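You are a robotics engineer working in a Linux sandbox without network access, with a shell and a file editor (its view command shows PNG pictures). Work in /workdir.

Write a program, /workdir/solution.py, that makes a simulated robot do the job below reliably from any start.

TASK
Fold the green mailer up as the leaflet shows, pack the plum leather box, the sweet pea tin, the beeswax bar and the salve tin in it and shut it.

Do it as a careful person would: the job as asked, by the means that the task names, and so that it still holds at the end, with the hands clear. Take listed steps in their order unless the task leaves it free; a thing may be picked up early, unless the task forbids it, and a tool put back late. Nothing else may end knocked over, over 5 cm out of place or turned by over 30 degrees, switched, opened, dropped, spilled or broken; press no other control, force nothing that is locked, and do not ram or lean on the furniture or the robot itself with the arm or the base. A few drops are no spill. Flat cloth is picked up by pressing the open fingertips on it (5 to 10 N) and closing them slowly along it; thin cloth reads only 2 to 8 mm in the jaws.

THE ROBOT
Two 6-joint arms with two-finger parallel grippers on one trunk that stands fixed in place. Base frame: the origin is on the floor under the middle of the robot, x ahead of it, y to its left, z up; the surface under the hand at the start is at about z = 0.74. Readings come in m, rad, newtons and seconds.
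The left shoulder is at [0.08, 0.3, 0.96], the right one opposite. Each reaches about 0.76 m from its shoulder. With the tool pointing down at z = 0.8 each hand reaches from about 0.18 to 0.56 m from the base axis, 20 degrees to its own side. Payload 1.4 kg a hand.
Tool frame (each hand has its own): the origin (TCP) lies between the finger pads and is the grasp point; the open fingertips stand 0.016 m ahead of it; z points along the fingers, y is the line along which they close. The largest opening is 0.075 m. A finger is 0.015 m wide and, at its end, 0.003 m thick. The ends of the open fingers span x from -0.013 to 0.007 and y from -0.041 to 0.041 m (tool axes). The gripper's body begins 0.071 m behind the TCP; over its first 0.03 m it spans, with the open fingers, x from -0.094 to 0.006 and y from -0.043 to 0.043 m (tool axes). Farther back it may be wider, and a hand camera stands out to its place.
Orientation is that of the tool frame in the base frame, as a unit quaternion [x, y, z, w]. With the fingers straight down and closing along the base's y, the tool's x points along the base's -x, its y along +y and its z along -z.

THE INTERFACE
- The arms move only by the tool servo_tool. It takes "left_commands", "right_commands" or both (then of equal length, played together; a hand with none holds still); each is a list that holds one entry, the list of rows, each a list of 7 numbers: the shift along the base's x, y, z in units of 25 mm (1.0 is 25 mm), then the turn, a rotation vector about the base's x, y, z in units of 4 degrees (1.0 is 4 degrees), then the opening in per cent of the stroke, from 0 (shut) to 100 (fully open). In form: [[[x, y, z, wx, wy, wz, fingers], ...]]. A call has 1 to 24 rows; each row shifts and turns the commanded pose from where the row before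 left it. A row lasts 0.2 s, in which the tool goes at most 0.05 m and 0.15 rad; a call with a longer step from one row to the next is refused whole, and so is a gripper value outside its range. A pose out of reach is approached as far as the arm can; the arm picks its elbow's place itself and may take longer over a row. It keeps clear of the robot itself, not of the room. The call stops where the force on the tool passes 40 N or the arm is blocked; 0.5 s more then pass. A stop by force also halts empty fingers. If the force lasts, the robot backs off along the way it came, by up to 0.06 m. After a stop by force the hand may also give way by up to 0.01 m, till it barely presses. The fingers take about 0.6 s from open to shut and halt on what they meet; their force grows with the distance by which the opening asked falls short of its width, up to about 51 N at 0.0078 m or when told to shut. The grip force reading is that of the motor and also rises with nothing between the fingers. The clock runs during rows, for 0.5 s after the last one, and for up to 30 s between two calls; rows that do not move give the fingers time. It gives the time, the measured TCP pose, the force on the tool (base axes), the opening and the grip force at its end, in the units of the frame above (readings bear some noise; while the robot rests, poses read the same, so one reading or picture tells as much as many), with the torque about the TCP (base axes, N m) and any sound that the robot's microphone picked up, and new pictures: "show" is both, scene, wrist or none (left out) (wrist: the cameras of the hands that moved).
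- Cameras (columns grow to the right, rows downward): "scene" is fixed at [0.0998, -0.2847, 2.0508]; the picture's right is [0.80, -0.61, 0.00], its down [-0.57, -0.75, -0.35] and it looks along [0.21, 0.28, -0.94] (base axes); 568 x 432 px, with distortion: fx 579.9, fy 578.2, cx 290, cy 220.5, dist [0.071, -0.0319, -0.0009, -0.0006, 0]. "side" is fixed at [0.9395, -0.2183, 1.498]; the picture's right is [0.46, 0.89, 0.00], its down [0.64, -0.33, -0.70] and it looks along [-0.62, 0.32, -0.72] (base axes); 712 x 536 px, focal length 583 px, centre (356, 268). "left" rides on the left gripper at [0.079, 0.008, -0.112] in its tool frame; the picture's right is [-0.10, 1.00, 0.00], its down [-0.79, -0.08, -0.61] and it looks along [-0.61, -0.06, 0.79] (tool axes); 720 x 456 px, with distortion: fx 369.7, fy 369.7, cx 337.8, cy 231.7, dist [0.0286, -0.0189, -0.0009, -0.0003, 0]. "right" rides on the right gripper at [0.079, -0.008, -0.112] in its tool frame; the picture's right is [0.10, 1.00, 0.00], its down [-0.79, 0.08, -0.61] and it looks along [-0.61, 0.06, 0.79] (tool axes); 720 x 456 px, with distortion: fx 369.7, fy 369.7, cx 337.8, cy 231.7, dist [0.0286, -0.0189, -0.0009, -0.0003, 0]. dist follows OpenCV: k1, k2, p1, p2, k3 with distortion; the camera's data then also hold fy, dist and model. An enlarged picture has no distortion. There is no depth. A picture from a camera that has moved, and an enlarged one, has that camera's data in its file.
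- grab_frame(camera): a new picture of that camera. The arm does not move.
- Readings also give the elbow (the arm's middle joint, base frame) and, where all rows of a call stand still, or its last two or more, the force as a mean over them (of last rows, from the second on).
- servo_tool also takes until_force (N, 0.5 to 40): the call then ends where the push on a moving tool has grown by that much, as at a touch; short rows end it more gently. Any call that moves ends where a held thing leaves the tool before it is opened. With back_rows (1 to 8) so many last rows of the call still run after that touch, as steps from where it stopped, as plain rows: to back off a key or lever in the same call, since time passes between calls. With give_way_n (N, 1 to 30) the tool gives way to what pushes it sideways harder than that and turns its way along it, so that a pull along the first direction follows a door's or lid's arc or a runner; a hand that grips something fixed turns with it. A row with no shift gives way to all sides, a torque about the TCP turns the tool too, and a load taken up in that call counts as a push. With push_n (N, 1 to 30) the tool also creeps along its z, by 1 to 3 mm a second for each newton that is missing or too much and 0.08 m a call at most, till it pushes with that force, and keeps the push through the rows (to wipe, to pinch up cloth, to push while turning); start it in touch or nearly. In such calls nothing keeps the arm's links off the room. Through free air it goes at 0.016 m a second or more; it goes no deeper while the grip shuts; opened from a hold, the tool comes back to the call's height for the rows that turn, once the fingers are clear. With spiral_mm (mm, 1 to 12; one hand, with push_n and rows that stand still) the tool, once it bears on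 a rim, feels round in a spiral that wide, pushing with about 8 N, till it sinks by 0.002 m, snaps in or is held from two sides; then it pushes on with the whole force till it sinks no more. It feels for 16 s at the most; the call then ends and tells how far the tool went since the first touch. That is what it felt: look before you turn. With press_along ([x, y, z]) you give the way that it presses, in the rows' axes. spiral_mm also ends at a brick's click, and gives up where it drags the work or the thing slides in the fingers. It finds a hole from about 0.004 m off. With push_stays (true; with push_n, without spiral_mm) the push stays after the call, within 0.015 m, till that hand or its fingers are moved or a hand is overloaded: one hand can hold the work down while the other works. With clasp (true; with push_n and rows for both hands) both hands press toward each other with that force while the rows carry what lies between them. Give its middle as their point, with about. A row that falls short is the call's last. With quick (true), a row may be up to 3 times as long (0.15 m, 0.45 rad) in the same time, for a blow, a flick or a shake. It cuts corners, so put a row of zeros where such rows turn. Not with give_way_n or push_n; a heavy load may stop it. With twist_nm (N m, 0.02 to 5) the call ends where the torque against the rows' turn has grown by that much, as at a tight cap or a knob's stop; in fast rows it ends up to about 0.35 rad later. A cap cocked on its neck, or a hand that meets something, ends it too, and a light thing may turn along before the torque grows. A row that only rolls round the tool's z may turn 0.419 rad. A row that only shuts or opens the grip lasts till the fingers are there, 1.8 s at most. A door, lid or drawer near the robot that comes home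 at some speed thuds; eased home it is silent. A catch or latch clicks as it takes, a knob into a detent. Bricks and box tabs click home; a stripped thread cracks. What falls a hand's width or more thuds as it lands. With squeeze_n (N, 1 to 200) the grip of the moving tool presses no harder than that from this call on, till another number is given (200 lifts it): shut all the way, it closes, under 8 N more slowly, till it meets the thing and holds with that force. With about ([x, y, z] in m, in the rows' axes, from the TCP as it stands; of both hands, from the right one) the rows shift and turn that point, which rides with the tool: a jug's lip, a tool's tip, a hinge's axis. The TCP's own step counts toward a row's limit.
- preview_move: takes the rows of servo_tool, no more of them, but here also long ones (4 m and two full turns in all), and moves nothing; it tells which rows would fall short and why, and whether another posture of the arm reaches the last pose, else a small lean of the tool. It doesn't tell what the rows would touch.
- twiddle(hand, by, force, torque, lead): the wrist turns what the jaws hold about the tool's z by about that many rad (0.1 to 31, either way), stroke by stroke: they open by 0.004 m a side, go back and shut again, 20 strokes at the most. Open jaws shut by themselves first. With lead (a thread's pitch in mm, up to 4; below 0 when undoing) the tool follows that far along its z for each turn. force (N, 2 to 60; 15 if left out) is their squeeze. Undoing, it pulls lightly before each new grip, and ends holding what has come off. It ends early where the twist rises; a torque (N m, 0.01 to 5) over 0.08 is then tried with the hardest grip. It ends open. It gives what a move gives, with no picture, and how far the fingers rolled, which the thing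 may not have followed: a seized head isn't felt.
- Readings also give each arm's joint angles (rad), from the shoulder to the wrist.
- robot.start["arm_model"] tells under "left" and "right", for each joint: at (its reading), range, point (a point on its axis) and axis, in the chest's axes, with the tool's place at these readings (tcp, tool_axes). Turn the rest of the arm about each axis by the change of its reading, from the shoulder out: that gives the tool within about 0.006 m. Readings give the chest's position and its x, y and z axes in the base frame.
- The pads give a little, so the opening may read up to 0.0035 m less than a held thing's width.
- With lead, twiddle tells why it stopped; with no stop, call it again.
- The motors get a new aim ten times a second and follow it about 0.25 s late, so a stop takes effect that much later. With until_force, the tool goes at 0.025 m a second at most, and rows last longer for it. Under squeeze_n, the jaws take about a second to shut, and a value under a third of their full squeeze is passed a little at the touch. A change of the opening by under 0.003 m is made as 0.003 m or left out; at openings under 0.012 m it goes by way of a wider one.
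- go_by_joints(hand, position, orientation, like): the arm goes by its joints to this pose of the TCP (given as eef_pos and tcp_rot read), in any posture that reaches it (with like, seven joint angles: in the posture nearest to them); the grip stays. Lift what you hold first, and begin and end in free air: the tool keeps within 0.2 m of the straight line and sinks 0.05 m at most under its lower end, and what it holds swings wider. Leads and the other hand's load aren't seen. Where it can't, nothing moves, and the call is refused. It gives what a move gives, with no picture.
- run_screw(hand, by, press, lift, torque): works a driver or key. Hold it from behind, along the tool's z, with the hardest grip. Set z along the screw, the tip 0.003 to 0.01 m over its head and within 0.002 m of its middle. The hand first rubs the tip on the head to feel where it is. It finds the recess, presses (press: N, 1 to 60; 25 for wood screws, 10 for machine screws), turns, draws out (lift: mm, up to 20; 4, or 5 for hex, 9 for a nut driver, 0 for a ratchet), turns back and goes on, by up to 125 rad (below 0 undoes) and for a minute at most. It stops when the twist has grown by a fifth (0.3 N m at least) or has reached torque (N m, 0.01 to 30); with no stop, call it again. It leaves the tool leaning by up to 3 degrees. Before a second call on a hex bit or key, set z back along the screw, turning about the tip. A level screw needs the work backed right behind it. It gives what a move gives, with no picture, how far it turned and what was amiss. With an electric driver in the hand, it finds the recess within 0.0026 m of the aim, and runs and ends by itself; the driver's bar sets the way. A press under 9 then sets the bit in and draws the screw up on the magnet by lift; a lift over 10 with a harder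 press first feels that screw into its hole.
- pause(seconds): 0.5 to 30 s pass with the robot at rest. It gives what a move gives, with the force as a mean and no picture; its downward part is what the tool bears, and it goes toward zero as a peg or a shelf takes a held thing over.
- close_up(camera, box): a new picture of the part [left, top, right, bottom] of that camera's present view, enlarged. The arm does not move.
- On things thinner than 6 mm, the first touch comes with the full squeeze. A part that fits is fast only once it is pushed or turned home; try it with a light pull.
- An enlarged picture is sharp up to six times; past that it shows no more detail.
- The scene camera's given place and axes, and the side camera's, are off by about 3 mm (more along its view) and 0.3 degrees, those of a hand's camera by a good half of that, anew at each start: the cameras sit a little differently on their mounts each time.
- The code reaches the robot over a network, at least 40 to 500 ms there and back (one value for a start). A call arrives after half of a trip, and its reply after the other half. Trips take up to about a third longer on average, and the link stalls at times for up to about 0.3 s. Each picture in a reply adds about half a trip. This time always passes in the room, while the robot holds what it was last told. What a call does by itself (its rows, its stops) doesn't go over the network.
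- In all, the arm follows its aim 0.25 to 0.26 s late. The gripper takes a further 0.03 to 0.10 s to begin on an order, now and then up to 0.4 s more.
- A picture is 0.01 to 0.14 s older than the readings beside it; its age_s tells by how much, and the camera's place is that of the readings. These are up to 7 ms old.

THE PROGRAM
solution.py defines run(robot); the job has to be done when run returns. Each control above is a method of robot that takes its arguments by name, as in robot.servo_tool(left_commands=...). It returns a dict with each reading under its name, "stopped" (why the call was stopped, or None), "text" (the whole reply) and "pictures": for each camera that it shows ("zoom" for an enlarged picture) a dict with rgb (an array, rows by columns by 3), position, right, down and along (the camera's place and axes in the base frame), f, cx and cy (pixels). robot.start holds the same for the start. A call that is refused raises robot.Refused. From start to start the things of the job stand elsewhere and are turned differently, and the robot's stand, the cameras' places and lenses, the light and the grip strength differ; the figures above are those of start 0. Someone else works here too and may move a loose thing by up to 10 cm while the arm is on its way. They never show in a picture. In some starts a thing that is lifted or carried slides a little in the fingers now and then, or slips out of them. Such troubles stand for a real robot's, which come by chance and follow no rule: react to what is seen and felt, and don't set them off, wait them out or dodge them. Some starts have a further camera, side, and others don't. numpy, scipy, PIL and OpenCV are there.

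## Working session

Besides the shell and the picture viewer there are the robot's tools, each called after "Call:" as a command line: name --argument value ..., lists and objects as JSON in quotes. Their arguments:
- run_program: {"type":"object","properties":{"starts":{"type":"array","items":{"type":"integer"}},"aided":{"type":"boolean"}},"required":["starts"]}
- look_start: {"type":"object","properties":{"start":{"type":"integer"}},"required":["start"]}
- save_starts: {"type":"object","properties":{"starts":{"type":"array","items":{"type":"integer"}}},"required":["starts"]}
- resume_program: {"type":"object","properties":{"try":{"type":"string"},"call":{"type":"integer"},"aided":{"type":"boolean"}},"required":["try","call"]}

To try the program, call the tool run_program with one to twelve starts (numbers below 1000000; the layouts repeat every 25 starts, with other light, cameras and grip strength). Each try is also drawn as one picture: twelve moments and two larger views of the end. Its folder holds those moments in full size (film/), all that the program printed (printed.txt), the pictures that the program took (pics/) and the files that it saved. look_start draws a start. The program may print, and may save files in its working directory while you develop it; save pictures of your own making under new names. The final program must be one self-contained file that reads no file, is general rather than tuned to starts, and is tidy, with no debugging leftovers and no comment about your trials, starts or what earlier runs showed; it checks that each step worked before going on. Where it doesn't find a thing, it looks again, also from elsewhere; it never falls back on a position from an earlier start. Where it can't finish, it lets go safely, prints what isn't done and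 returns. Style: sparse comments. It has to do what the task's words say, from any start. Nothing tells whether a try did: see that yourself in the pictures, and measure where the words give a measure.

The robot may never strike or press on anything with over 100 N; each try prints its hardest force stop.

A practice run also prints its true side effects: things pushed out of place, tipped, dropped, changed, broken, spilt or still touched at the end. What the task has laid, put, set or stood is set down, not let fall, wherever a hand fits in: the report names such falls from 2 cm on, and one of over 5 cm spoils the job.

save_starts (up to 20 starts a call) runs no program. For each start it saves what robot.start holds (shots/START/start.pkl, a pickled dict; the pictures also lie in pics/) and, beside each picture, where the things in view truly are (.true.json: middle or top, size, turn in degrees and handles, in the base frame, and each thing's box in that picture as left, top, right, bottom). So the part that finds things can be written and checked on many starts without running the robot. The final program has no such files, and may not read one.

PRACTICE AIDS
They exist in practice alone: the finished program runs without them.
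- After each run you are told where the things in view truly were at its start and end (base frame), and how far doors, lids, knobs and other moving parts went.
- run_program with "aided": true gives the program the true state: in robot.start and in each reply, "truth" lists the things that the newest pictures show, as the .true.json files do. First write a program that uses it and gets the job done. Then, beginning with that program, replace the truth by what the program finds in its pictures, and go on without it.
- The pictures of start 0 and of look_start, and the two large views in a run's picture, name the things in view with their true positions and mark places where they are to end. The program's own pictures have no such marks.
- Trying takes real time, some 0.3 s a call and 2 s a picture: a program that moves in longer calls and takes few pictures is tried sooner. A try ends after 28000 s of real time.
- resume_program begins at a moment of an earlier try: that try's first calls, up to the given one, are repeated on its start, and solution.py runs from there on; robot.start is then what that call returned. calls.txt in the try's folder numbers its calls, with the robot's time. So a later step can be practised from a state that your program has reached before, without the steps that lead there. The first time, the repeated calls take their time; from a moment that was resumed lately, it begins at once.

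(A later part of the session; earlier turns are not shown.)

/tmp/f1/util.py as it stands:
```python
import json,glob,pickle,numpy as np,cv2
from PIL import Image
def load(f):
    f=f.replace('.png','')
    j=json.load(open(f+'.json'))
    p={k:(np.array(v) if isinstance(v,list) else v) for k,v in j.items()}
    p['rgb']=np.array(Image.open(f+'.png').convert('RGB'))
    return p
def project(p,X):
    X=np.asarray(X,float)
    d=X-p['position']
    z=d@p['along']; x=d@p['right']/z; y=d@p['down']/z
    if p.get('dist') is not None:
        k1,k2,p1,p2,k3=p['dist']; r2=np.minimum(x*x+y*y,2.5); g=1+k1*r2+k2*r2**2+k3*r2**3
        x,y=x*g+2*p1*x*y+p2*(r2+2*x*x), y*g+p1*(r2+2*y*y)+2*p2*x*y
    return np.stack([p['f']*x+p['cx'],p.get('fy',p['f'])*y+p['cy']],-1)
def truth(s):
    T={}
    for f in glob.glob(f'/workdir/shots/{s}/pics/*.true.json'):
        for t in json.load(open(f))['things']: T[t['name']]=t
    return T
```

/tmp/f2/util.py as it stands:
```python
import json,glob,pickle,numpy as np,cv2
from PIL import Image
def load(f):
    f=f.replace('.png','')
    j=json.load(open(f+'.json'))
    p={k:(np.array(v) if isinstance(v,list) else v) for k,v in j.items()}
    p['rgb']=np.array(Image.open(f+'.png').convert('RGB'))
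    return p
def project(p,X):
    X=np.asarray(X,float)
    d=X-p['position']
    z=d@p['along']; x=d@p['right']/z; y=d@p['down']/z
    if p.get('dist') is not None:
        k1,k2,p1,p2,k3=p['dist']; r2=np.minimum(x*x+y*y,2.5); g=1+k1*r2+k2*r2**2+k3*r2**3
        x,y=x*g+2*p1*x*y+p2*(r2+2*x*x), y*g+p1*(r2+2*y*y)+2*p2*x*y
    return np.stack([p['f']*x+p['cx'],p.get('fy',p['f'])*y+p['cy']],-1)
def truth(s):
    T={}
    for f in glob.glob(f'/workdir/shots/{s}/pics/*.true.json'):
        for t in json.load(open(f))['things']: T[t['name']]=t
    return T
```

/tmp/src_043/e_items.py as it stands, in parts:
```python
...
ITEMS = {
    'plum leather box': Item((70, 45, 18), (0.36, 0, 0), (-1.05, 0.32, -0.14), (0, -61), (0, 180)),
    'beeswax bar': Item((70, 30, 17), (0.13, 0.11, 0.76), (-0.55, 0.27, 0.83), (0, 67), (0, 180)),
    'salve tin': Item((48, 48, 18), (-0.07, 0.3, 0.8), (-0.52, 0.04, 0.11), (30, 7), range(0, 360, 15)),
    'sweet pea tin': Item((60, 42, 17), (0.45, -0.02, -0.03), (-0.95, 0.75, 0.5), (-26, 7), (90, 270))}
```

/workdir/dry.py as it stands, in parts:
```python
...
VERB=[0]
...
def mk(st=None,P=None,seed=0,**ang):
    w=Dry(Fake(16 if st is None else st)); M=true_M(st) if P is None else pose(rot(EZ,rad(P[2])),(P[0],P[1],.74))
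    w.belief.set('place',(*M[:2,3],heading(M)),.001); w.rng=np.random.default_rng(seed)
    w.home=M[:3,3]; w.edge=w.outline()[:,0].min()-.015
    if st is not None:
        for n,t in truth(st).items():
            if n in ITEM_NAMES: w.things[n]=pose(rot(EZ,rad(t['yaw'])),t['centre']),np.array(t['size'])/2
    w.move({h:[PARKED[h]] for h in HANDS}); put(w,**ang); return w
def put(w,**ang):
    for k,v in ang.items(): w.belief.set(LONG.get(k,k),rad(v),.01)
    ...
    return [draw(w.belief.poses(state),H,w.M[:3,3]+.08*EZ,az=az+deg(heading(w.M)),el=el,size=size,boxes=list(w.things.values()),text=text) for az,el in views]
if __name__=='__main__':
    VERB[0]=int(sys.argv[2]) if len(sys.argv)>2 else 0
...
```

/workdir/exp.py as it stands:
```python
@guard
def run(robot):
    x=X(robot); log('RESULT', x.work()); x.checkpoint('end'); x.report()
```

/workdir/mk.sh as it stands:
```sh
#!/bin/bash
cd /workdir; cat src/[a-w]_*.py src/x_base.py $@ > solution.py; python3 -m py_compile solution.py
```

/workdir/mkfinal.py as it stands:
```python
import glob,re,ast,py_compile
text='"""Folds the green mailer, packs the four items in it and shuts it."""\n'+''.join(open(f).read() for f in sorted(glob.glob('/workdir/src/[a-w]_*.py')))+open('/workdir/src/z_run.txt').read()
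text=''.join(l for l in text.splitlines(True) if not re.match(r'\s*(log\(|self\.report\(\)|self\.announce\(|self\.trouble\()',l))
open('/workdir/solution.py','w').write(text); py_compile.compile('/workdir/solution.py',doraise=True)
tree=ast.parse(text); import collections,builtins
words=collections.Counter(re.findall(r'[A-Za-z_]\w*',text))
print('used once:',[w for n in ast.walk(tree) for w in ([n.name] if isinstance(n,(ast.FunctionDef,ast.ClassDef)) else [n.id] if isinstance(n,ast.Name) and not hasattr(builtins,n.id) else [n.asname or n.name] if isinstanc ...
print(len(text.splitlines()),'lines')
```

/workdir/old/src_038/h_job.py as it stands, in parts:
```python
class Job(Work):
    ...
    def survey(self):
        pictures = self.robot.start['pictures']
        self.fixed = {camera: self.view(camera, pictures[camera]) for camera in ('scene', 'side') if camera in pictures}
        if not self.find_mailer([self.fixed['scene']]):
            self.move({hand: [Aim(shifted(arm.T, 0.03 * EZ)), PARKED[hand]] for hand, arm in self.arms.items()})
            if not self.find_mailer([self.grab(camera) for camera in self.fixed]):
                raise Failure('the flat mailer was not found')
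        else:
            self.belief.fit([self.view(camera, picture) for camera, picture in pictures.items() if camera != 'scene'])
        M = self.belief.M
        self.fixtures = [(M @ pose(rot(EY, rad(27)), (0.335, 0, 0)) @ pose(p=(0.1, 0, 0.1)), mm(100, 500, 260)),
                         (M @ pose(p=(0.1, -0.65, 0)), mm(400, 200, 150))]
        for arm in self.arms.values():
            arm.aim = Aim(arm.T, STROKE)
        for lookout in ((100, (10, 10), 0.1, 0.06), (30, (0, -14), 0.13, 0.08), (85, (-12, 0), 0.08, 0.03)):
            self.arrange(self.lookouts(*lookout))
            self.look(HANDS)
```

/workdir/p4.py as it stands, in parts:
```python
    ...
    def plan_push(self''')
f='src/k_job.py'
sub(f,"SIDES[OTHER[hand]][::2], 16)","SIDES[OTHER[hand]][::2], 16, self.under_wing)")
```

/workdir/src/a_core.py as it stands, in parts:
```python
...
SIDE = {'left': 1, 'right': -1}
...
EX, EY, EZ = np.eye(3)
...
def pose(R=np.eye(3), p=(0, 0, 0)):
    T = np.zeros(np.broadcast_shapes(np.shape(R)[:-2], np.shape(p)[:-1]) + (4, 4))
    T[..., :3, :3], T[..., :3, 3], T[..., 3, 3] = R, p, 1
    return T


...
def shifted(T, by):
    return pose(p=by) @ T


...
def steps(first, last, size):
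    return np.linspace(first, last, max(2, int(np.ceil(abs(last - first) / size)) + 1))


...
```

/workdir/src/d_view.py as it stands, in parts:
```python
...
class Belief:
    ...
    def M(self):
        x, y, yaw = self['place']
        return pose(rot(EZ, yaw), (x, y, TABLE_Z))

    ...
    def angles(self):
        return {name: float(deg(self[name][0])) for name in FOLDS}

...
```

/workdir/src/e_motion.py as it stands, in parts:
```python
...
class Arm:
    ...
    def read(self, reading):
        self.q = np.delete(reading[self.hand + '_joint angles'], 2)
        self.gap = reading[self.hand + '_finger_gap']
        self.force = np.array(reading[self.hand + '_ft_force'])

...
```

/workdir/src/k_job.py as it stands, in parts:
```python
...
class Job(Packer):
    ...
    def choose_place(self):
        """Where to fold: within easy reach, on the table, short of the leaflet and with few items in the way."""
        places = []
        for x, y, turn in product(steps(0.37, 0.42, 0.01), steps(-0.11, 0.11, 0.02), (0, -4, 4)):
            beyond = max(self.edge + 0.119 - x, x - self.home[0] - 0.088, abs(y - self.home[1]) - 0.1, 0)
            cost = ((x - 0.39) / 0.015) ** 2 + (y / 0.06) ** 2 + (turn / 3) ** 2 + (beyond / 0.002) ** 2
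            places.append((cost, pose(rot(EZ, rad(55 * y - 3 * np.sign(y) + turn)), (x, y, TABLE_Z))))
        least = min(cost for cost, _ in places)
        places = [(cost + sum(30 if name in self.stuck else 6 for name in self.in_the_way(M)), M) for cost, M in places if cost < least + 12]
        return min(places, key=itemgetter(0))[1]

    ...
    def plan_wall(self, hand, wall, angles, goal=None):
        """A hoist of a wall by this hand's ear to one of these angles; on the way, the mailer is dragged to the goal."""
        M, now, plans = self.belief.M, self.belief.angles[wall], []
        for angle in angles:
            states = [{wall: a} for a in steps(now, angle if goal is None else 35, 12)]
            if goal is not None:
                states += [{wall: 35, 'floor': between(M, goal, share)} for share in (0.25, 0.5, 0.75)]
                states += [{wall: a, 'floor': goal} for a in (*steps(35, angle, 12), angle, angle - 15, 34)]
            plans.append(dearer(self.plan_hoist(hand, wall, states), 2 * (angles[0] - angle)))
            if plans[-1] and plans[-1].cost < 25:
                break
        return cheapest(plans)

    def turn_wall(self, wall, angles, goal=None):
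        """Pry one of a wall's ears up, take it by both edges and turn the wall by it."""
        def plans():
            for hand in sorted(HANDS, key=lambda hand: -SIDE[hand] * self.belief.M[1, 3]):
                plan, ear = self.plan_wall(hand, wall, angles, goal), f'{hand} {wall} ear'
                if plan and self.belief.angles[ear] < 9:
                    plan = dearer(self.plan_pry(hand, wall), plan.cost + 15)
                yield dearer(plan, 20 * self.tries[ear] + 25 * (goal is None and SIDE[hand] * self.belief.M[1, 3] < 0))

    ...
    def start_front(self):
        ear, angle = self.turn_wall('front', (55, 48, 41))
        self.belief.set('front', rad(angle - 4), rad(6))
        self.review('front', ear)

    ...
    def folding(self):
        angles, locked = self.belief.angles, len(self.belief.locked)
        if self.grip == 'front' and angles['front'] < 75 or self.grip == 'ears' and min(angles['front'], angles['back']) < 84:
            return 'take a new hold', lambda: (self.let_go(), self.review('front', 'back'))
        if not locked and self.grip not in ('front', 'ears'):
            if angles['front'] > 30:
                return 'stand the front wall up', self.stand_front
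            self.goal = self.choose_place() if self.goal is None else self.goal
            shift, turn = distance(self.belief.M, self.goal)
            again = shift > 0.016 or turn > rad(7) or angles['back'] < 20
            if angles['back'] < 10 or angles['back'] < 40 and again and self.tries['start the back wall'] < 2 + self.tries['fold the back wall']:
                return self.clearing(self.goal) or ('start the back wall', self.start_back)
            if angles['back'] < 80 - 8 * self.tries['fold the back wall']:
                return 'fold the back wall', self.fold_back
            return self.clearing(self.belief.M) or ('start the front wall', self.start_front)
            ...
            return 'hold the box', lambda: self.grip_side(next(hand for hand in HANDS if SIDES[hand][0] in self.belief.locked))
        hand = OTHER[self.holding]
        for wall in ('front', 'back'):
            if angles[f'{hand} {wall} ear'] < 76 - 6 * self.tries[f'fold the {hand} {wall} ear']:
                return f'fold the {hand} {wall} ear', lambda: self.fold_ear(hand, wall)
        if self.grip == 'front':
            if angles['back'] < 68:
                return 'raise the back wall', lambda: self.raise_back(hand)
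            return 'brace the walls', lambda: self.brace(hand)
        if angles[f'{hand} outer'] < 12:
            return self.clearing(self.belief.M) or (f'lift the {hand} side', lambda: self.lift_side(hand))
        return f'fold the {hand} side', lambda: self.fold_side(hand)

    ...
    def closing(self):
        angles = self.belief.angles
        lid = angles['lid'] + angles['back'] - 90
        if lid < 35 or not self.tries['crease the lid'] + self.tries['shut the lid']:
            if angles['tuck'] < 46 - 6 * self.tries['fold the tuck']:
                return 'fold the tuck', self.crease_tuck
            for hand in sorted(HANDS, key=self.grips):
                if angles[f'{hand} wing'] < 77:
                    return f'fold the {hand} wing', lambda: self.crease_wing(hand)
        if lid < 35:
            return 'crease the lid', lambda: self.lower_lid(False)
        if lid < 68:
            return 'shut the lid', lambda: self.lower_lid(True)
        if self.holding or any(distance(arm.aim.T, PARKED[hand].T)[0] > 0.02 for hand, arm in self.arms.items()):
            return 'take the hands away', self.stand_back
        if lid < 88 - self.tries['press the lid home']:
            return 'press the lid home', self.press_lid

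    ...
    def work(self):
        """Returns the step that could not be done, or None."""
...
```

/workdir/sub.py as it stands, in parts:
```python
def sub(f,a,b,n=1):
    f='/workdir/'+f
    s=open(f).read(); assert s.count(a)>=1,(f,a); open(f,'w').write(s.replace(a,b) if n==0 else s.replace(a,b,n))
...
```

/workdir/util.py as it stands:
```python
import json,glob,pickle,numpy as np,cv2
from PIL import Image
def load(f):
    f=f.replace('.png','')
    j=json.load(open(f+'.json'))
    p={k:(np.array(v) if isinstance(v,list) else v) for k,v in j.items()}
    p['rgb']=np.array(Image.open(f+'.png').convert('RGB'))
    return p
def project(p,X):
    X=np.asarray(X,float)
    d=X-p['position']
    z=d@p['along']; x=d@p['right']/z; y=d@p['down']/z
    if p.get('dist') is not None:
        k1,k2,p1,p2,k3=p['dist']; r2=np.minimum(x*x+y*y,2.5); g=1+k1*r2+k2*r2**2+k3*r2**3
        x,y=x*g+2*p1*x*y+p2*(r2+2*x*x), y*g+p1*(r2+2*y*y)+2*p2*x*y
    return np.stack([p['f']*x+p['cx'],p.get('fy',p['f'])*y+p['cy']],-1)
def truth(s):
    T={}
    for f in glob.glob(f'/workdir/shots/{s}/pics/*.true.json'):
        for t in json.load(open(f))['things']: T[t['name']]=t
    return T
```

```bash
cd /workdir; ls shots | sort -n | tr '\n' ' '; echo; for d in shots/*; do ls $d/pics | grep -q side || echo "no side $d"; done
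```

```text
0 1 2 3 4 5 6 7 8 9 10 11 12 13 14 15 16 17 18 19 20 21 22 23 24 
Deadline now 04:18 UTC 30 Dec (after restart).
Run 038: second side: walls stay 87 under first lock, top reaches 98. Pinch at z=38/30 N too weak to slide tabs -> pinch LOW (lean 40, tip z 20), no re-orientation (drags box 10 mm).
Lid plan: pack; hold by pressing side-wall top (bridge pose, tips y>=101); tuck pre-crease by pinch to ~112 (NOT more: its spring holds the lid); wings push to 160 at s=40,d=38; jaws straddle lid/tuck corner (tau 110 at 
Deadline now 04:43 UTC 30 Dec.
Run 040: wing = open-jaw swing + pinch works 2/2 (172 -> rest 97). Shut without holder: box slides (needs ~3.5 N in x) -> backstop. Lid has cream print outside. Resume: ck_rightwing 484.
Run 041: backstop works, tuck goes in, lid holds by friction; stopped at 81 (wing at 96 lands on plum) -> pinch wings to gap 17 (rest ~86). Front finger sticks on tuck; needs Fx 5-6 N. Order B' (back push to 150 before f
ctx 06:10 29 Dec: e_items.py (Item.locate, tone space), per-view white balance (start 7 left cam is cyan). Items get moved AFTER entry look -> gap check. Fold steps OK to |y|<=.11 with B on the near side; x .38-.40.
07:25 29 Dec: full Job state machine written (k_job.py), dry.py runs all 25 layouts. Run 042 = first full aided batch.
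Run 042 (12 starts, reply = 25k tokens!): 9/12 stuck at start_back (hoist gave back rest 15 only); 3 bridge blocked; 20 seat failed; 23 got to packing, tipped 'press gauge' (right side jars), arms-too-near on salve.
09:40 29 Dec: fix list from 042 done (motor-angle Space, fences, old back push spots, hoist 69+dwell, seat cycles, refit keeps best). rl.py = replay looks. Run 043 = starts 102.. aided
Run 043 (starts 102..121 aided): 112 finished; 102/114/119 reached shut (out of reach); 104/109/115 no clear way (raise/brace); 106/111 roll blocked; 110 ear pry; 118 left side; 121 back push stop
```

Call:
save_starts --starts '[1003,2029,3057,4086,5112,6141,7168,8195,9222,10249,20276,50303,100330,200357,400384,600411,800438,900465,999992,777777]'

```text
shots/1003: start.pkl, pics/000_scene.true.json, pics/000_right.true.json, pics/000_left.true.json, pics/000_side.true.json
shots/2029: start.pkl, pics/000_scene.true.json, pics/000_right.true.json, pics/000_left.true.json, pics/000_side.true.json
shots/3057: start.pkl, pics/000_scene.true.json, pics/000_right.true.json, pics/000_left.true.json, pics/000_side.true.json
shots/4086: start.pkl, pics/000_scene.true.json, pics/000_right.true.json, pics/000_left.true.json, pics/000_side.true.json
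shots/5112: start.pkl, pics/000_scene.true.json, pics/000_right.true.json, pics/000_left.true.json, pics/000_side.true.json
shots/6141: start.pkl, pics/000_scene.true.json, pics/000_right.true.json, pics/000_left.true.json, pics/000_side.true.json
shots/7168: start.pkl, pics/000_scene.true.json, pics/000_right.true.json, pics/000_left.true.json, pics/000_side.true.json
shots/8195: start.pkl, pics/000_scene.true.json, pics/000_right.true.json, pics/000_left.true.json, pics/000_side.true.json
shots/9222: start.pkl, pics/000_scene.true.json, pics/000_right.true.json, pics/000_left.true.json, pics/000_side.true.json
shots/10249: start.pkl, pics/000_scene.true.json, pics/000_right.true.json, pics/000_left.true.json, pics/000_side.true.json
shots/20276: start.pkl, pics/000_scene.true.json, pics/000_right.true.json, pics/000_left.true.json, pics/000_side.true.json
shots/50303: start.pkl, pics/000_scene.true.json, pics/000_right.true.json, pics/000_left.true.json, pics/000_side.true.json
shots/100330: start.pkl, pics/000_scene.true.json, pics/000_right.true.json, pics/000_left.true.json, pics/000_side.true.json
shots/200357: start.pkl, pics/000_scene.true.json, pics/000_right.true.json, pics/000_left.true.json, pics/000_side.true.json
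shots/400384: start.pkl, pics/000_scene.true.json, pics/000_right.true.json, pics/000_left.true.json, pics/000_side.true.json
shots/600411: start.pkl, pics/000_scene.true.json, pics/000_right.true.json, pics/000_left.true.json, pics/000_side.true.json
shots/800438: start.pkl, pics/000_scene.true.json, pics/000_right.true.json, pics/000_left.true.json, pics/000_side.true.json
shots/900465: start.pkl, pics/000_scene.true.json, pics/000_right.true.json, pics/000_left.true.json, pics/000_side.true.json
shots/999992: start.pkl, pics/000_scene.true.json, pics/000_right.true.json, pics/000_left.true.json, pics/000_side.true.json
shots/777777: start.pkl, pics/000_scene.true.json, pics/000_right.true.json, pics/000_left.true.json, pics/000_side.true.json
```

```bash
cd /workdir; sleep 20; for d in shots/*; do ls $d/pics | grep -q side || echo "no side $d"; done; cat dry_a.txt dry_b.txt
```

```text
0 None t=613 cpu=34 ['pack item 3 of 4', 'pack item 4 of 4', 'press the lid home']
2 None t=594 cpu=28 ['press the lid home']
4 None t=605 cpu=39 ['pack item 4 of 4', 'press the lid home']
6 None t=581 cpu=32 ['press the lid home']
8 None t=624 cpu=41 ['move the beeswax bar aside', 'press the lid home']
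10 None t=597 cpu=40 ['press the lid home']
12 None t=602 cpu=38 ['pack item 4 of 4', 'press the lid home']
14 None t=611 cpu=34 ['pack item 3 of 4', 'pack item 4 of 4', 'press the lid home']
16 None t=602 cpu=35 ['move the salve tin aside', 'press the lid home']
18 None t=592 cpu=36 ['press the lid home']
20 None t=588 cpu=35 ['press the lid home']
22 None t=588 cpu=31 ['press the lid home']
Could not stand the front wall up at this try: no hand can get at the front wall
Could not stand the front wall up at this try: no hand can get at the front wall
Could not stand the front wall up at this try: no hand can get at the front wall
Could not stand the front wall up at this try: no hand can get at the front wall
Could not stand the front wall up at this try: no hand can get at the front wall
24 stand the front wall up t=123 cpu=8 ["!! NoPlan('no hand can get at the front wall')", 'stand the front wall up', "!! NoPlan('no hand can get at the front wall')", 'stand the front wall up', "!! NoPlan('no hand can get at the front wall')", 'stand the front wall up', "!! NoPlan('no hand can get at the front wall')", 'stand the front wall up', "!! NoPlan('no hand can get at the front wall')"]
1 None t=615 cpu=45 ['move the beeswax bar aside', 'move the salve tin aside', 'press the lid home']
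3 None t=596 cpu=32 ['pack item 4 of 4', 'press the lid home']
5 None t=572 cpu=34 ['press the lid home']
7 None t=603 cpu=33 ['move the plum leather box aside', 'press the lid home']
9 None t=580 cpu=43 ['press the lid home']
11 None t=602 cpu=45 ['move the salve tin aside', 'press the lid home']
13 None t=622 cpu=42 ['move the beeswax bar aside', 'press the lid home']
15 None t=599 cpu=37 ['move the salve tin aside', 'move the plum leather box aside', 'press the lid home']
17 None t=604 cpu=37 ['press the lid home']
19 None t=624 cpu=35 ['pack item 3 of 4', 'pack item 4 of 4', 'press the lid home']
21 None t=604 cpu=34 ['pack item 4 of 4', 'press the lid home']
23 None t=623 cpu=37 ['move the beeswax bar aside', 'pack item 4 of 4', 'press the lid home']
```

```bash
cd /workdir; mkdir -p old/shots; mv shots/{1003,2029,3057,4086,5112,6141,7168,8195,9222,10249,20276,50303,100330,200357,400384,600411,800438,900465,999992,777777} old/shots/; python3 dry.py "[24]" 1 0.002 2>&1 | head -40 | cut -c1-200; grep -h -A3 "stand the front wall up" runs/04[23]*/log.txt | grep -E "STEP|grip" | cut -c1-120
```

```text
wall clock 11:59:14
STEP start the back wall 3 [  0.36    0.037 -22.002] cpu 1
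   hoist left back 69 14 (1, -8)
   across left 0 0.0 (((-0.088), 0), 1, (0, 0, 0.0))
   plan left 0 0 4.2 [100. -64.  19.]
   hoist right back 69 8 (-1, 0)
   across right 0 0.0 (((0.088), 0), -1, (0, 0, 0.0))
   plan right 0 0 4.3 [100.  32.  19.]
   miss [-0.1 -0.1 -0. ]
   hoist right back 69 8 (-1, 0)
STEP fold the back wall 45 [ 0.37   0.029 -1.101] cpu 2
   plan left 6 0 53.6 [ -22. -194.   18.]
STEP start the front wall 69 [ 0.373  0.031 -1.585] cpu 6
   hoist left front 55 148 (-1, 32)
   hoist left front 48 0 (-1, 24)
   across left 0 0.0 (((0.088), 0), 1, (0, 0, 0.0))
   plan left 0 0 6.5 [-50. -32.  19.]
   hoist right front 55 1 (-1, 48)
   across right 0 7.1 (((-0.088), 0), -1, (-8, -8, 7.111111111111111))
   plan right 7 0 7.4 [-50.  64.  19.]
   miss [-0.1  0.1 -0. ]
   hoist left front 55 142 (1, 48)
   hoist left front 48 1 (-1, 16)
STEP stand the front wall up 108 [ 0.366  0.029 -2.414] cpu 10
   grip right 297 0
Could not stand the front wall up at this try: no hand can get at the front wall
NoPlan('no hand can get at the front wall')
STEP stand the front wall up 114 [ 0.364  0.028 -2.631] cpu 10
   grip left 196 8
   grip right 343 0
Could not stand the front wall up at this try: no hand can get at the front wall
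NoPlan('no hand can get at the front wall')
STEP stand the front wall up 114 [ 0.365  0.03  -2.719] cpu 10
   grip left 176 8
   grip right 321 0
Could not stand the front wall up at this try: no hand can get at the front wall
NoPlan('no hand can get at the front wall')
STEP stand the front wall up 115 [ 0.368  0.029 -2.478] cpu 10
   grip left 135 8
   grip right 243 0
STEP 7 stand the front wall up 1 place [ 0.383 -0.014  1.618] right ear
   grip left 0 4
STEP 7 stand the front wall up 1 place [ 0.396  0.035 -0.313] left ear
   grip right 0 4
STEP 6 stand the front wall up 1 place [ 0.379  0.051 -0.518] left ear
   grip right 0 4
STEP 6 stand the front wall up 1 place [ 0.377  0.016 -4.728] left ear
   grip right 2 1
STEP 7 stand the front wall up 1 place [ 0.392 -0.01   1.638] right ear
   grip left 0 4
STEP 7 stand the front wall up 1 place [0.383 0.071 0.071] left ear
   grip right 2 4
STEP 20 stand the front wall up 2 place [  0.363   0.059 -10.203] None None
   grip left 2 4
   grip right 280 0
STEP 22 stand the front wall up 3 place [  0.364   0.059 -10.18 ] None None
   grip left 2 4
   grip right 281 0
STEP 24 stand the front wall up 4 place [  0.363   0.059 -10.181] None None
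   grip left 2 4
   grip right 287 0
STEP 26 stand the front wall up 5 place [  0.363   0.059 -10.181] None None
   grip left 2 4
   grip right 289 0
STEP 10 stand the front wall up 1 place [ 0.385 -0.009  2.353] right ear
   grip left 0 4
STEP 7 stand the front wall up 1 place [ 0.38   0.054 -2.44 ] left ear
   grip right 0 4
STEP 20 stand the front wall up 2 place [ 0.384  0.058 -0.131] None None
   grip left 0 4
   grip right 0 4
STEP 22 stand the front wall up 3 place [ 0.384  0.058 -0.084] None None
   grip left 0 4
   grip right 0 4
STEP 24 stand the front wall up 4 place [ 0.384  0.058 -0.087] None None
   grip left 0 4
   grip right 0 4
STEP 26 stand the front wall up 5 place [ 0.384  0.058 -0.078] None None
   grip left 0 4
   grip right 0 4
STEP 5 stand the front wall up 1 place [ 0.381 -0.09  -4.553] right ear
   grip left 0 4
STEP 5 stand the front wall up 1 place [ 0.378 -0.008 -3.831] right ear
   grip left 0 4
STEP 7 stand the front wall up 1 place [ 0.39  -0.01   2.448] right ear
   grip left 0 4
STEP 8 stand the front wall up 1 place [0.382 0.032 0.426] left ear
   grip right 0 4
STEP 5 stand the front wall up 1 place [ 0.375 -0.009  3.919] right ear
   grip left 11 0
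```

```bash
cd /workdir; cat > /tmp/e5.py <<'EOF'
import sys; sys.path.insert(0,'/workdir')
from sub import *
f='src/k_job.py'
sub(f,"steps(0.37, 0.42, 0.01)","steps(0.38, 0.42, 0.01)")
sub(f,'''                states += [{wall: a, 'floor': goal} for a in (*steps(35, angle, 12), angle, angle - 15, 34)]
''','''                states += [{wall: a, 'floor': goal} for a in [*steps(35, angle, 12)] + [angle, angle - 15, 34] * (wall == 'back')]
''')
sub(f,'''        ear, angle = self.turn_wall('front', (55, 48, 41))
''','''        M = self.belief.M
        goal = shifted(M, (0.385 - M[0, 3]) * EX) if M[0, 3] < 0.373 else None
        ear, angle = self.turn_wall('front', (55, 48, 41), goal)
        if goal is not None:
            self.belief.put(goal, 0.006)
''')
sub(f,"(goal is None and SIDE[hand] * self.belief.M[1, 3] < 0)","(wall == 'front' and SIDE[hand] * self.belief.M[1, 3] < 0)")
sub(f,"            if angles['front'] > 30:\n","            if angles['front'] > 30 and (self.grip or not self.astray):\n")
sub(f,'''        M = self.belief.M
        goal = shifted(M, (0.385''','''        M, self.astray = self.belief.M, False
        goal = shifted(M, (0.385''')
sub(f,"if lid < 88 - self.tries['press the lid home']:","if lid < 87 - self.tries['press the lid home']:")
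EOF
python3 /tmp/e5.py; cat > /tmp/t.py <<'EOF'
import sys; sys.path.insert(0,'/workdir'); sys.argv=['x']
exec(open('/workdir/dry.py').read().replace("__name__=='__main__'","0"))
VERB[0]=1
for P in ((.366,.03,-2.4),(.36,-.05,-4)):
    w=mk(None,P,back=80); w.goal=w.belief.M; w.tries['fold the back wall']=1
    w.things={n:(pose(p=(2,0,0)),ITEMS[n].half) for n in ITEMS}; w.until='brace the walls'
    try: w.work()
    except SystemExit: pass
EOF
python3 /tmp/t.py | cut -c1-150
```

```text
wall clock 11:59:47
STEP start the front wall 3 [ 0.366  0.03  -2.4  ] cpu 1
   hoist left front 55 318 (-1, 32)
   hoist left front 48 7 (-1, 24)
   across left 0 0.0 (((0.088), 0), 1, (0, 0, 0.0))
   plan left 0 0 6.5 [-50. -64.  19.]
   hoist right front 55 2 (-1, 48)
   across right 0 7.1 (((-0.088), 0), -1, (-8, -8, 7.111111111111111))
   plan right 7 0 7.4 [-50.  64.  19.]
   miss [-0.1  0.1 -0. ]
   hoist left front 55 318 (-1, 32)
   hoist left front 48 7 (-1, 24)
STEP stand the front wall up 39 [ 0.385  0.03  -2.4  ] cpu 2
   grip right 17 0
STEP fold the left front ear 61 [ 0.385  0.03  -2.4  ] cpu 3
STEP fold the left back ear 75 [ 0.385  0.03  -2.4  ] cpu 5
STEP brace the walls 88 [ 0.385  0.03  -2.4  ] cpu 7
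wall clock 11:59:54
STEP start the front wall 3 [ 0.36 -0.05 -4.  ] cpu 7
   hoist right front 55 29 (-1, 48)
   hoist right front 48 9 (1, 16)
   across right 0 1.8 (((-0.088), 0), -1, (-4, -4, 1.7777777777777777))
   plan right 2 0 7.4 [-50.  64.  19.]
   hoist left front 55 191 (1, 48)
   hoist left front 48 0 (1, 48)
   across left 0 1.8 (((0.088), 0), 1, (4, 4, 1.7777777777777777))
   plan left 2 0 7.4 [-50. -64.  19.]
   miss [-0.1 -0.1 -0. ]
   hoist right front 55 29 (-1, 48)
   hoist right front 48 9 (1, 16)
STEP stand the front wall up 41 [ 0.385 -0.05  -4.   ] cpu 10
   grip left 1 4
STEP fold the right front ear 64 [ 0.385 -0.05  -4.   ] cpu 10
STEP fold the right back ear 78 [ 0.385 -0.05  -4.   ] cpu 13
STEP brace the walls 89 [ 0.385 -0.05  -4.   ] cpu 16
```

```bash
cd /workdir; cat > solution.py <<'EOF'
import time
def run(robot):
    f=open('log.txt','w'); print('begin',time.strftime('%X'),file=f,flush=True)
    robot.pause(seconds=8)
    print('end',time.strftime('%X'),file=f,flush=True)
EOF
```

```text
(no output)
```

Call:
run_program --starts '[0]' --aided true

```text
start 0: the program ran to its end; ended at 9 s after 1 calls; force stops 0; side effects: none; picture: runs/046_start0/film.png
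truly, at the start (base frame, m): green mailer middle [0.307, 0.091, 0.741], turned -65.0 degrees; plum leather box middle [0.274, -0.234, 0.749], turned 180.0 degrees; green mailer inside top [0.311, 0.093, 0.743], turned -65.0 degrees; sweet pea tin middle [0.347, 0.413, 0.748], turned -140.0 degrees; beeswax bar middle [0.235, 0.408, 0.748], turned -164.0 degrees; salve tin middle [0.429, -0.227, 0.749], turned 118.0 degrees; green mailer front wall middle [0.216, 0.05, 0.741], turned to 0.0 degrees (shut 90.0, open 0.0); green mailer right front ear middle [0.273, -0.073, 0.741], turned to -0.0 degrees (shut 90.0, open 0.0); green mailer right outer wall middle [0.366, -0.038, 0.741], turned to 0.0 degrees (shut 90.0, open 0.0); green mailer left back ear middle [0.341, 0.255, 0.741], turned to 0.0 degrees (shut 90.0, open 0.0); green mailer right wall top middle [0.382, -0.072, 0.741], turned to 0.0 degrees (shut 90.0, open 0.0); green mailer left lid wing middle [0.439, 0.286, 0.741], turned to 0.0 degrees (shut 90.0, open 0.0); green mailer left wall top middle [0.232, 0.255, 0.741], turned to 0.0 degrees (shut 90.0, open 0.0); green mailer left inner wall middle [0.217, 0.289, 0.741], turned to 0.0 degrees (shut 90.0, open 0.0); green mailer left outer wall middle [0.248, 0.221, 0.741], turned to 0.0 degrees (shut 90.0, open 0.0); green mailer right inner wall middle [0.397, -0.106, 0.741], turned to 0.0 degrees (shut 90.0, open 0.0)
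truly, at the end (base frame, m): green mailer middle [0.307, 0.091, 0.741], turned -65.0 degrees; plum leather box middle [0.274, -0.234, 0.749], turned 180.0 degrees; green mailer inside top [0.311, 0.093, 0.743], turned -65.0 degrees; sweet pea tin middle [0.347, 0.413, 0.748], turned -140.0 degrees; beeswax bar middle [0.235, 0.408, 0.748], turned -164.0 degrees; salve tin middle [0.429, -0.227, 0.749], turned 118.0 degrees; green mailer front wall middle [0.216, 0.05, 0.741], turned to 0.0 degrees (shut 90.0, open 0.0); green mailer right front ear middle [0.273, -0.073, 0.741], turned to -0.0 degrees (shut 90.0, open 0.0); green mailer right outer wall middle [0.366, -0.038, 0.741], turned to 0.0 degrees (shut 90.0, open 0.0); green mailer left back ear middle [0.341, 0.255, 0.741], turned to 0.0 degrees (shut 90.0, open 0.0); green mailer right wall top middle [0.382, -0.072, 0.741], turned to 0.0 degrees (shut 90.0, open 0.0); green mailer left lid wing middle [0.439, 0.286, 0.741], turned to 0.0 degrees (shut 90.0, open 0.0); green mailer left wall top middle [0.232, 0.255, 0.741], turned to 0.0 degrees (shut 90.0, open 0.0); green mailer left inner wall middle [0.217, 0.289, 0.741], turned to 0.0 degrees (shut 90.0, open 0.0); green mailer left outer wall middle [0.248, 0.221, 0.741], turned to 0.0 degrees (shut 90.0, open 0.0); green mailer right inner wall middle [0.397, -0.106, 0.741], turned to 0.0 degrees (shut 90.0, open 0.0)
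truly, parts that move: green mailer front wall turns from 90 (shut) to 0 (open) degrees: 0 at the start, 0 to 0 on the way, 0 at the end; green mailer right front ear turns from 90 (shut) to 0 (open) degrees: -0 at the start, -0 to -0 on the way, -0 at the end; green mailer right outer wall turns from 90 (shut) to 0 (open) degrees: 0 at the start, 0 to 0 on the way, 0 at the end; green mailer left back ear turns from 90 (shut) to 0 (open) degrees: 0 at the start, 0 to 0 on the way, 0 at the end; green mailer right wall top turns from 90 (shut) to 0 (open) degrees: 0 at the start, 0 to 0 on the way, 0 at the end; green mailer left lid wing turns from 90 (shut) to 0 (open) degrees: 0 at the start, 0 to 0 on the way, 0 at the end; green mailer left wall top turns from 90 (shut) to 0 (open) degrees: 0 at the start, 0 to 0 on the way, 0 at the end; green mailer left inner wall turns from 90 (shut) to 0 (open) degrees: 0 at the start, 0 to 0 on the way, 0 at the end
```

Call:
run_program --starts '[1]' --aided true

```text
start 1: the program ran to its end; ended at 9 s after 1 calls; force stops 0; side effects: none; picture: runs/047_start1/film.png
truly, at the start (base frame, m): green mailer middle [0.306, 0.019, 0.741], turned -115.0 degrees; plum leather box middle [0.306, -0.288, 0.749], turned 147.0 degrees; green mailer inside top [0.309, 0.017, 0.743], turned -115.0 degrees; sweet pea tin middle [0.523, 0.296, 0.748], turned 126.0 degrees; beeswax bar middle [0.272, 0.287, 0.748], turned 133.0 degrees; salve tin middle [0.419, -0.253, 0.749], turned -115.0 degrees; green mailer right back ear middle [0.34, -0.145, 0.741], turned to 0.0 degrees (shut 90.0, open 0.0); green mailer right lid wing middle [0.437, -0.176, 0.741], turned to 0.0 degrees (shut 90.0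, open 0.0); green mailer right outer wall middle [0.246, -0.111, 0.741], turned to 0.0 degrees (shut 90.0, open 0.0); green mailer right wall top middle [0.231, -0.145, 0.741], turned to 0.0 degrees (shut 90.0, open 0.0); green mailer right inner wall middle [0.216, -0.178, 0.741], turned to 0.0 degrees (shut 90.0, open 0.0); green mailer back wall middle [0.397, -0.023, 0.741], turned to -0.0 degrees (shut 90.0, open 0.0); green mailer lid middle [0.487, -0.064, 0.741], turned to -0.0 degrees (shut 90.0, open 0.0); green mailer front wall middle [0.214, 0.06, 0.741], turned to 0.0 degrees (shut 90.0, open 0.0); green mailer left front ear middle [0.271, 0.183, 0.741], turned to -0.0 degrees (shut 90.0, open 0.0); green mailer left outer wall middle [0.365, 0.148, 0.741], turned to 0.0 degrees (shut 90.0, open 0.0)
truly, at the end (base frame, m): green mailer middle [0.306, 0.019, 0.741], turned -115.0 degrees; plum leather box middle [0.306, -0.288, 0.749], turned 147.0 degrees; green mailer inside top [0.309, 0.017, 0.743], turned -115.0 degrees; sweet pea tin middle [0.523, 0.296, 0.748], turned 126.0 degrees; beeswax bar middle [0.272, 0.287, 0.748], turned 133.0 degrees; salve tin middle [0.419, -0.253, 0.749], turned -115.0 degrees; green mailer right back ear middle [0.34, -0.145, 0.741], turned to 0.0 degrees (shut 90.0, open 0.0); green mailer right lid wing middle [0.437, -0.176, 0.741], turned to 0.0 degrees (shut 90.0, open 0.0); green mailer right outer wall middle [0.246, -0.111, 0.741], turned to 0.0 degrees (shut 90.0, open 0.0); green mailer right wall top middle [0.231, -0.145, 0.741], turned to 0.0 degrees (shut 90.0, open 0.0); green mailer right inner wall middle [0.216, -0.178, 0.741], turned to 0.0 degrees (shut 90.0, open 0.0); green mailer back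 wall middle [0.397, -0.023, 0.741], turned to -0.0 degrees (shut 90.0, open 0.0); green mailer lid middle [0.487, -0.064, 0.741], turned to -0.0 degrees (shut 90.0, open 0.0); green mailer front wall middle [0.214, 0.06, 0.741], turned to 0.0 degrees (shut 90.0, open 0.0); green mailer left front ear middle [0.271, 0.183, 0.741], turned to -0.0 degrees (shut 90.0, open 0.0); green mailer left outer wall middle [0.365, 0.148, 0.741], turned to 0.0 degrees (shut 90.0, open 0.0)
truly, parts that move: green mailer right back ear turns from 90 (shut) to 0 (open) degrees: 0 at the start, 0 to 0 on the way, 0 at the end; green mailer right lid wing turns from 90 (shut) to 0 (open) degrees: 0 at the start, 0 to 0 on the way, 0 at the end; green mailer right outer wall turns from 90 (shut) to 0 (open) degrees: 0 at the start, 0 to 0 on the way, 0 at the end; green mailer right wall top turns from 90 (shut) to 0 (open) degrees: 0 at the start, 0 to 0 on the way, 0 at the end; green mailer right inner wall turns from 90 (shut) to 0 (open) degrees: 0 at the start, 0 to 0 on the way, 0 at the end; green mailer back wall turns from 90 (shut) to 0 (open) degrees: -0 at the start, -0 to -0 on the way, -0 at the end; green mailer lid turns from 90 (shut) to 0 (open) degrees: -0 at the start, -0 to -0 on the way, -0 at the end; green mailer front wall turns from 90 (shut) to 0 (open) degrees: 0 at the start, 0 to 0 on the way, 0 at the end
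```

```bash
cd /workdir; tail runs/04[56]*/log.txt
```

```text
begin 12:01:03
end 12:01:18
```

```bash
cd /workdir; tail runs/04[67]*/log.txt; ./mk.sh exp.py; rm -rf /tmp/src_048; cp -r src /tmp/src_048
```

```text
==> runs/046_start0/log.txt <==
begin 12:01:03
end 12:01:18

==> runs/047_start1/log.txt <==
begin 12:02:30
end 12:02:49
```

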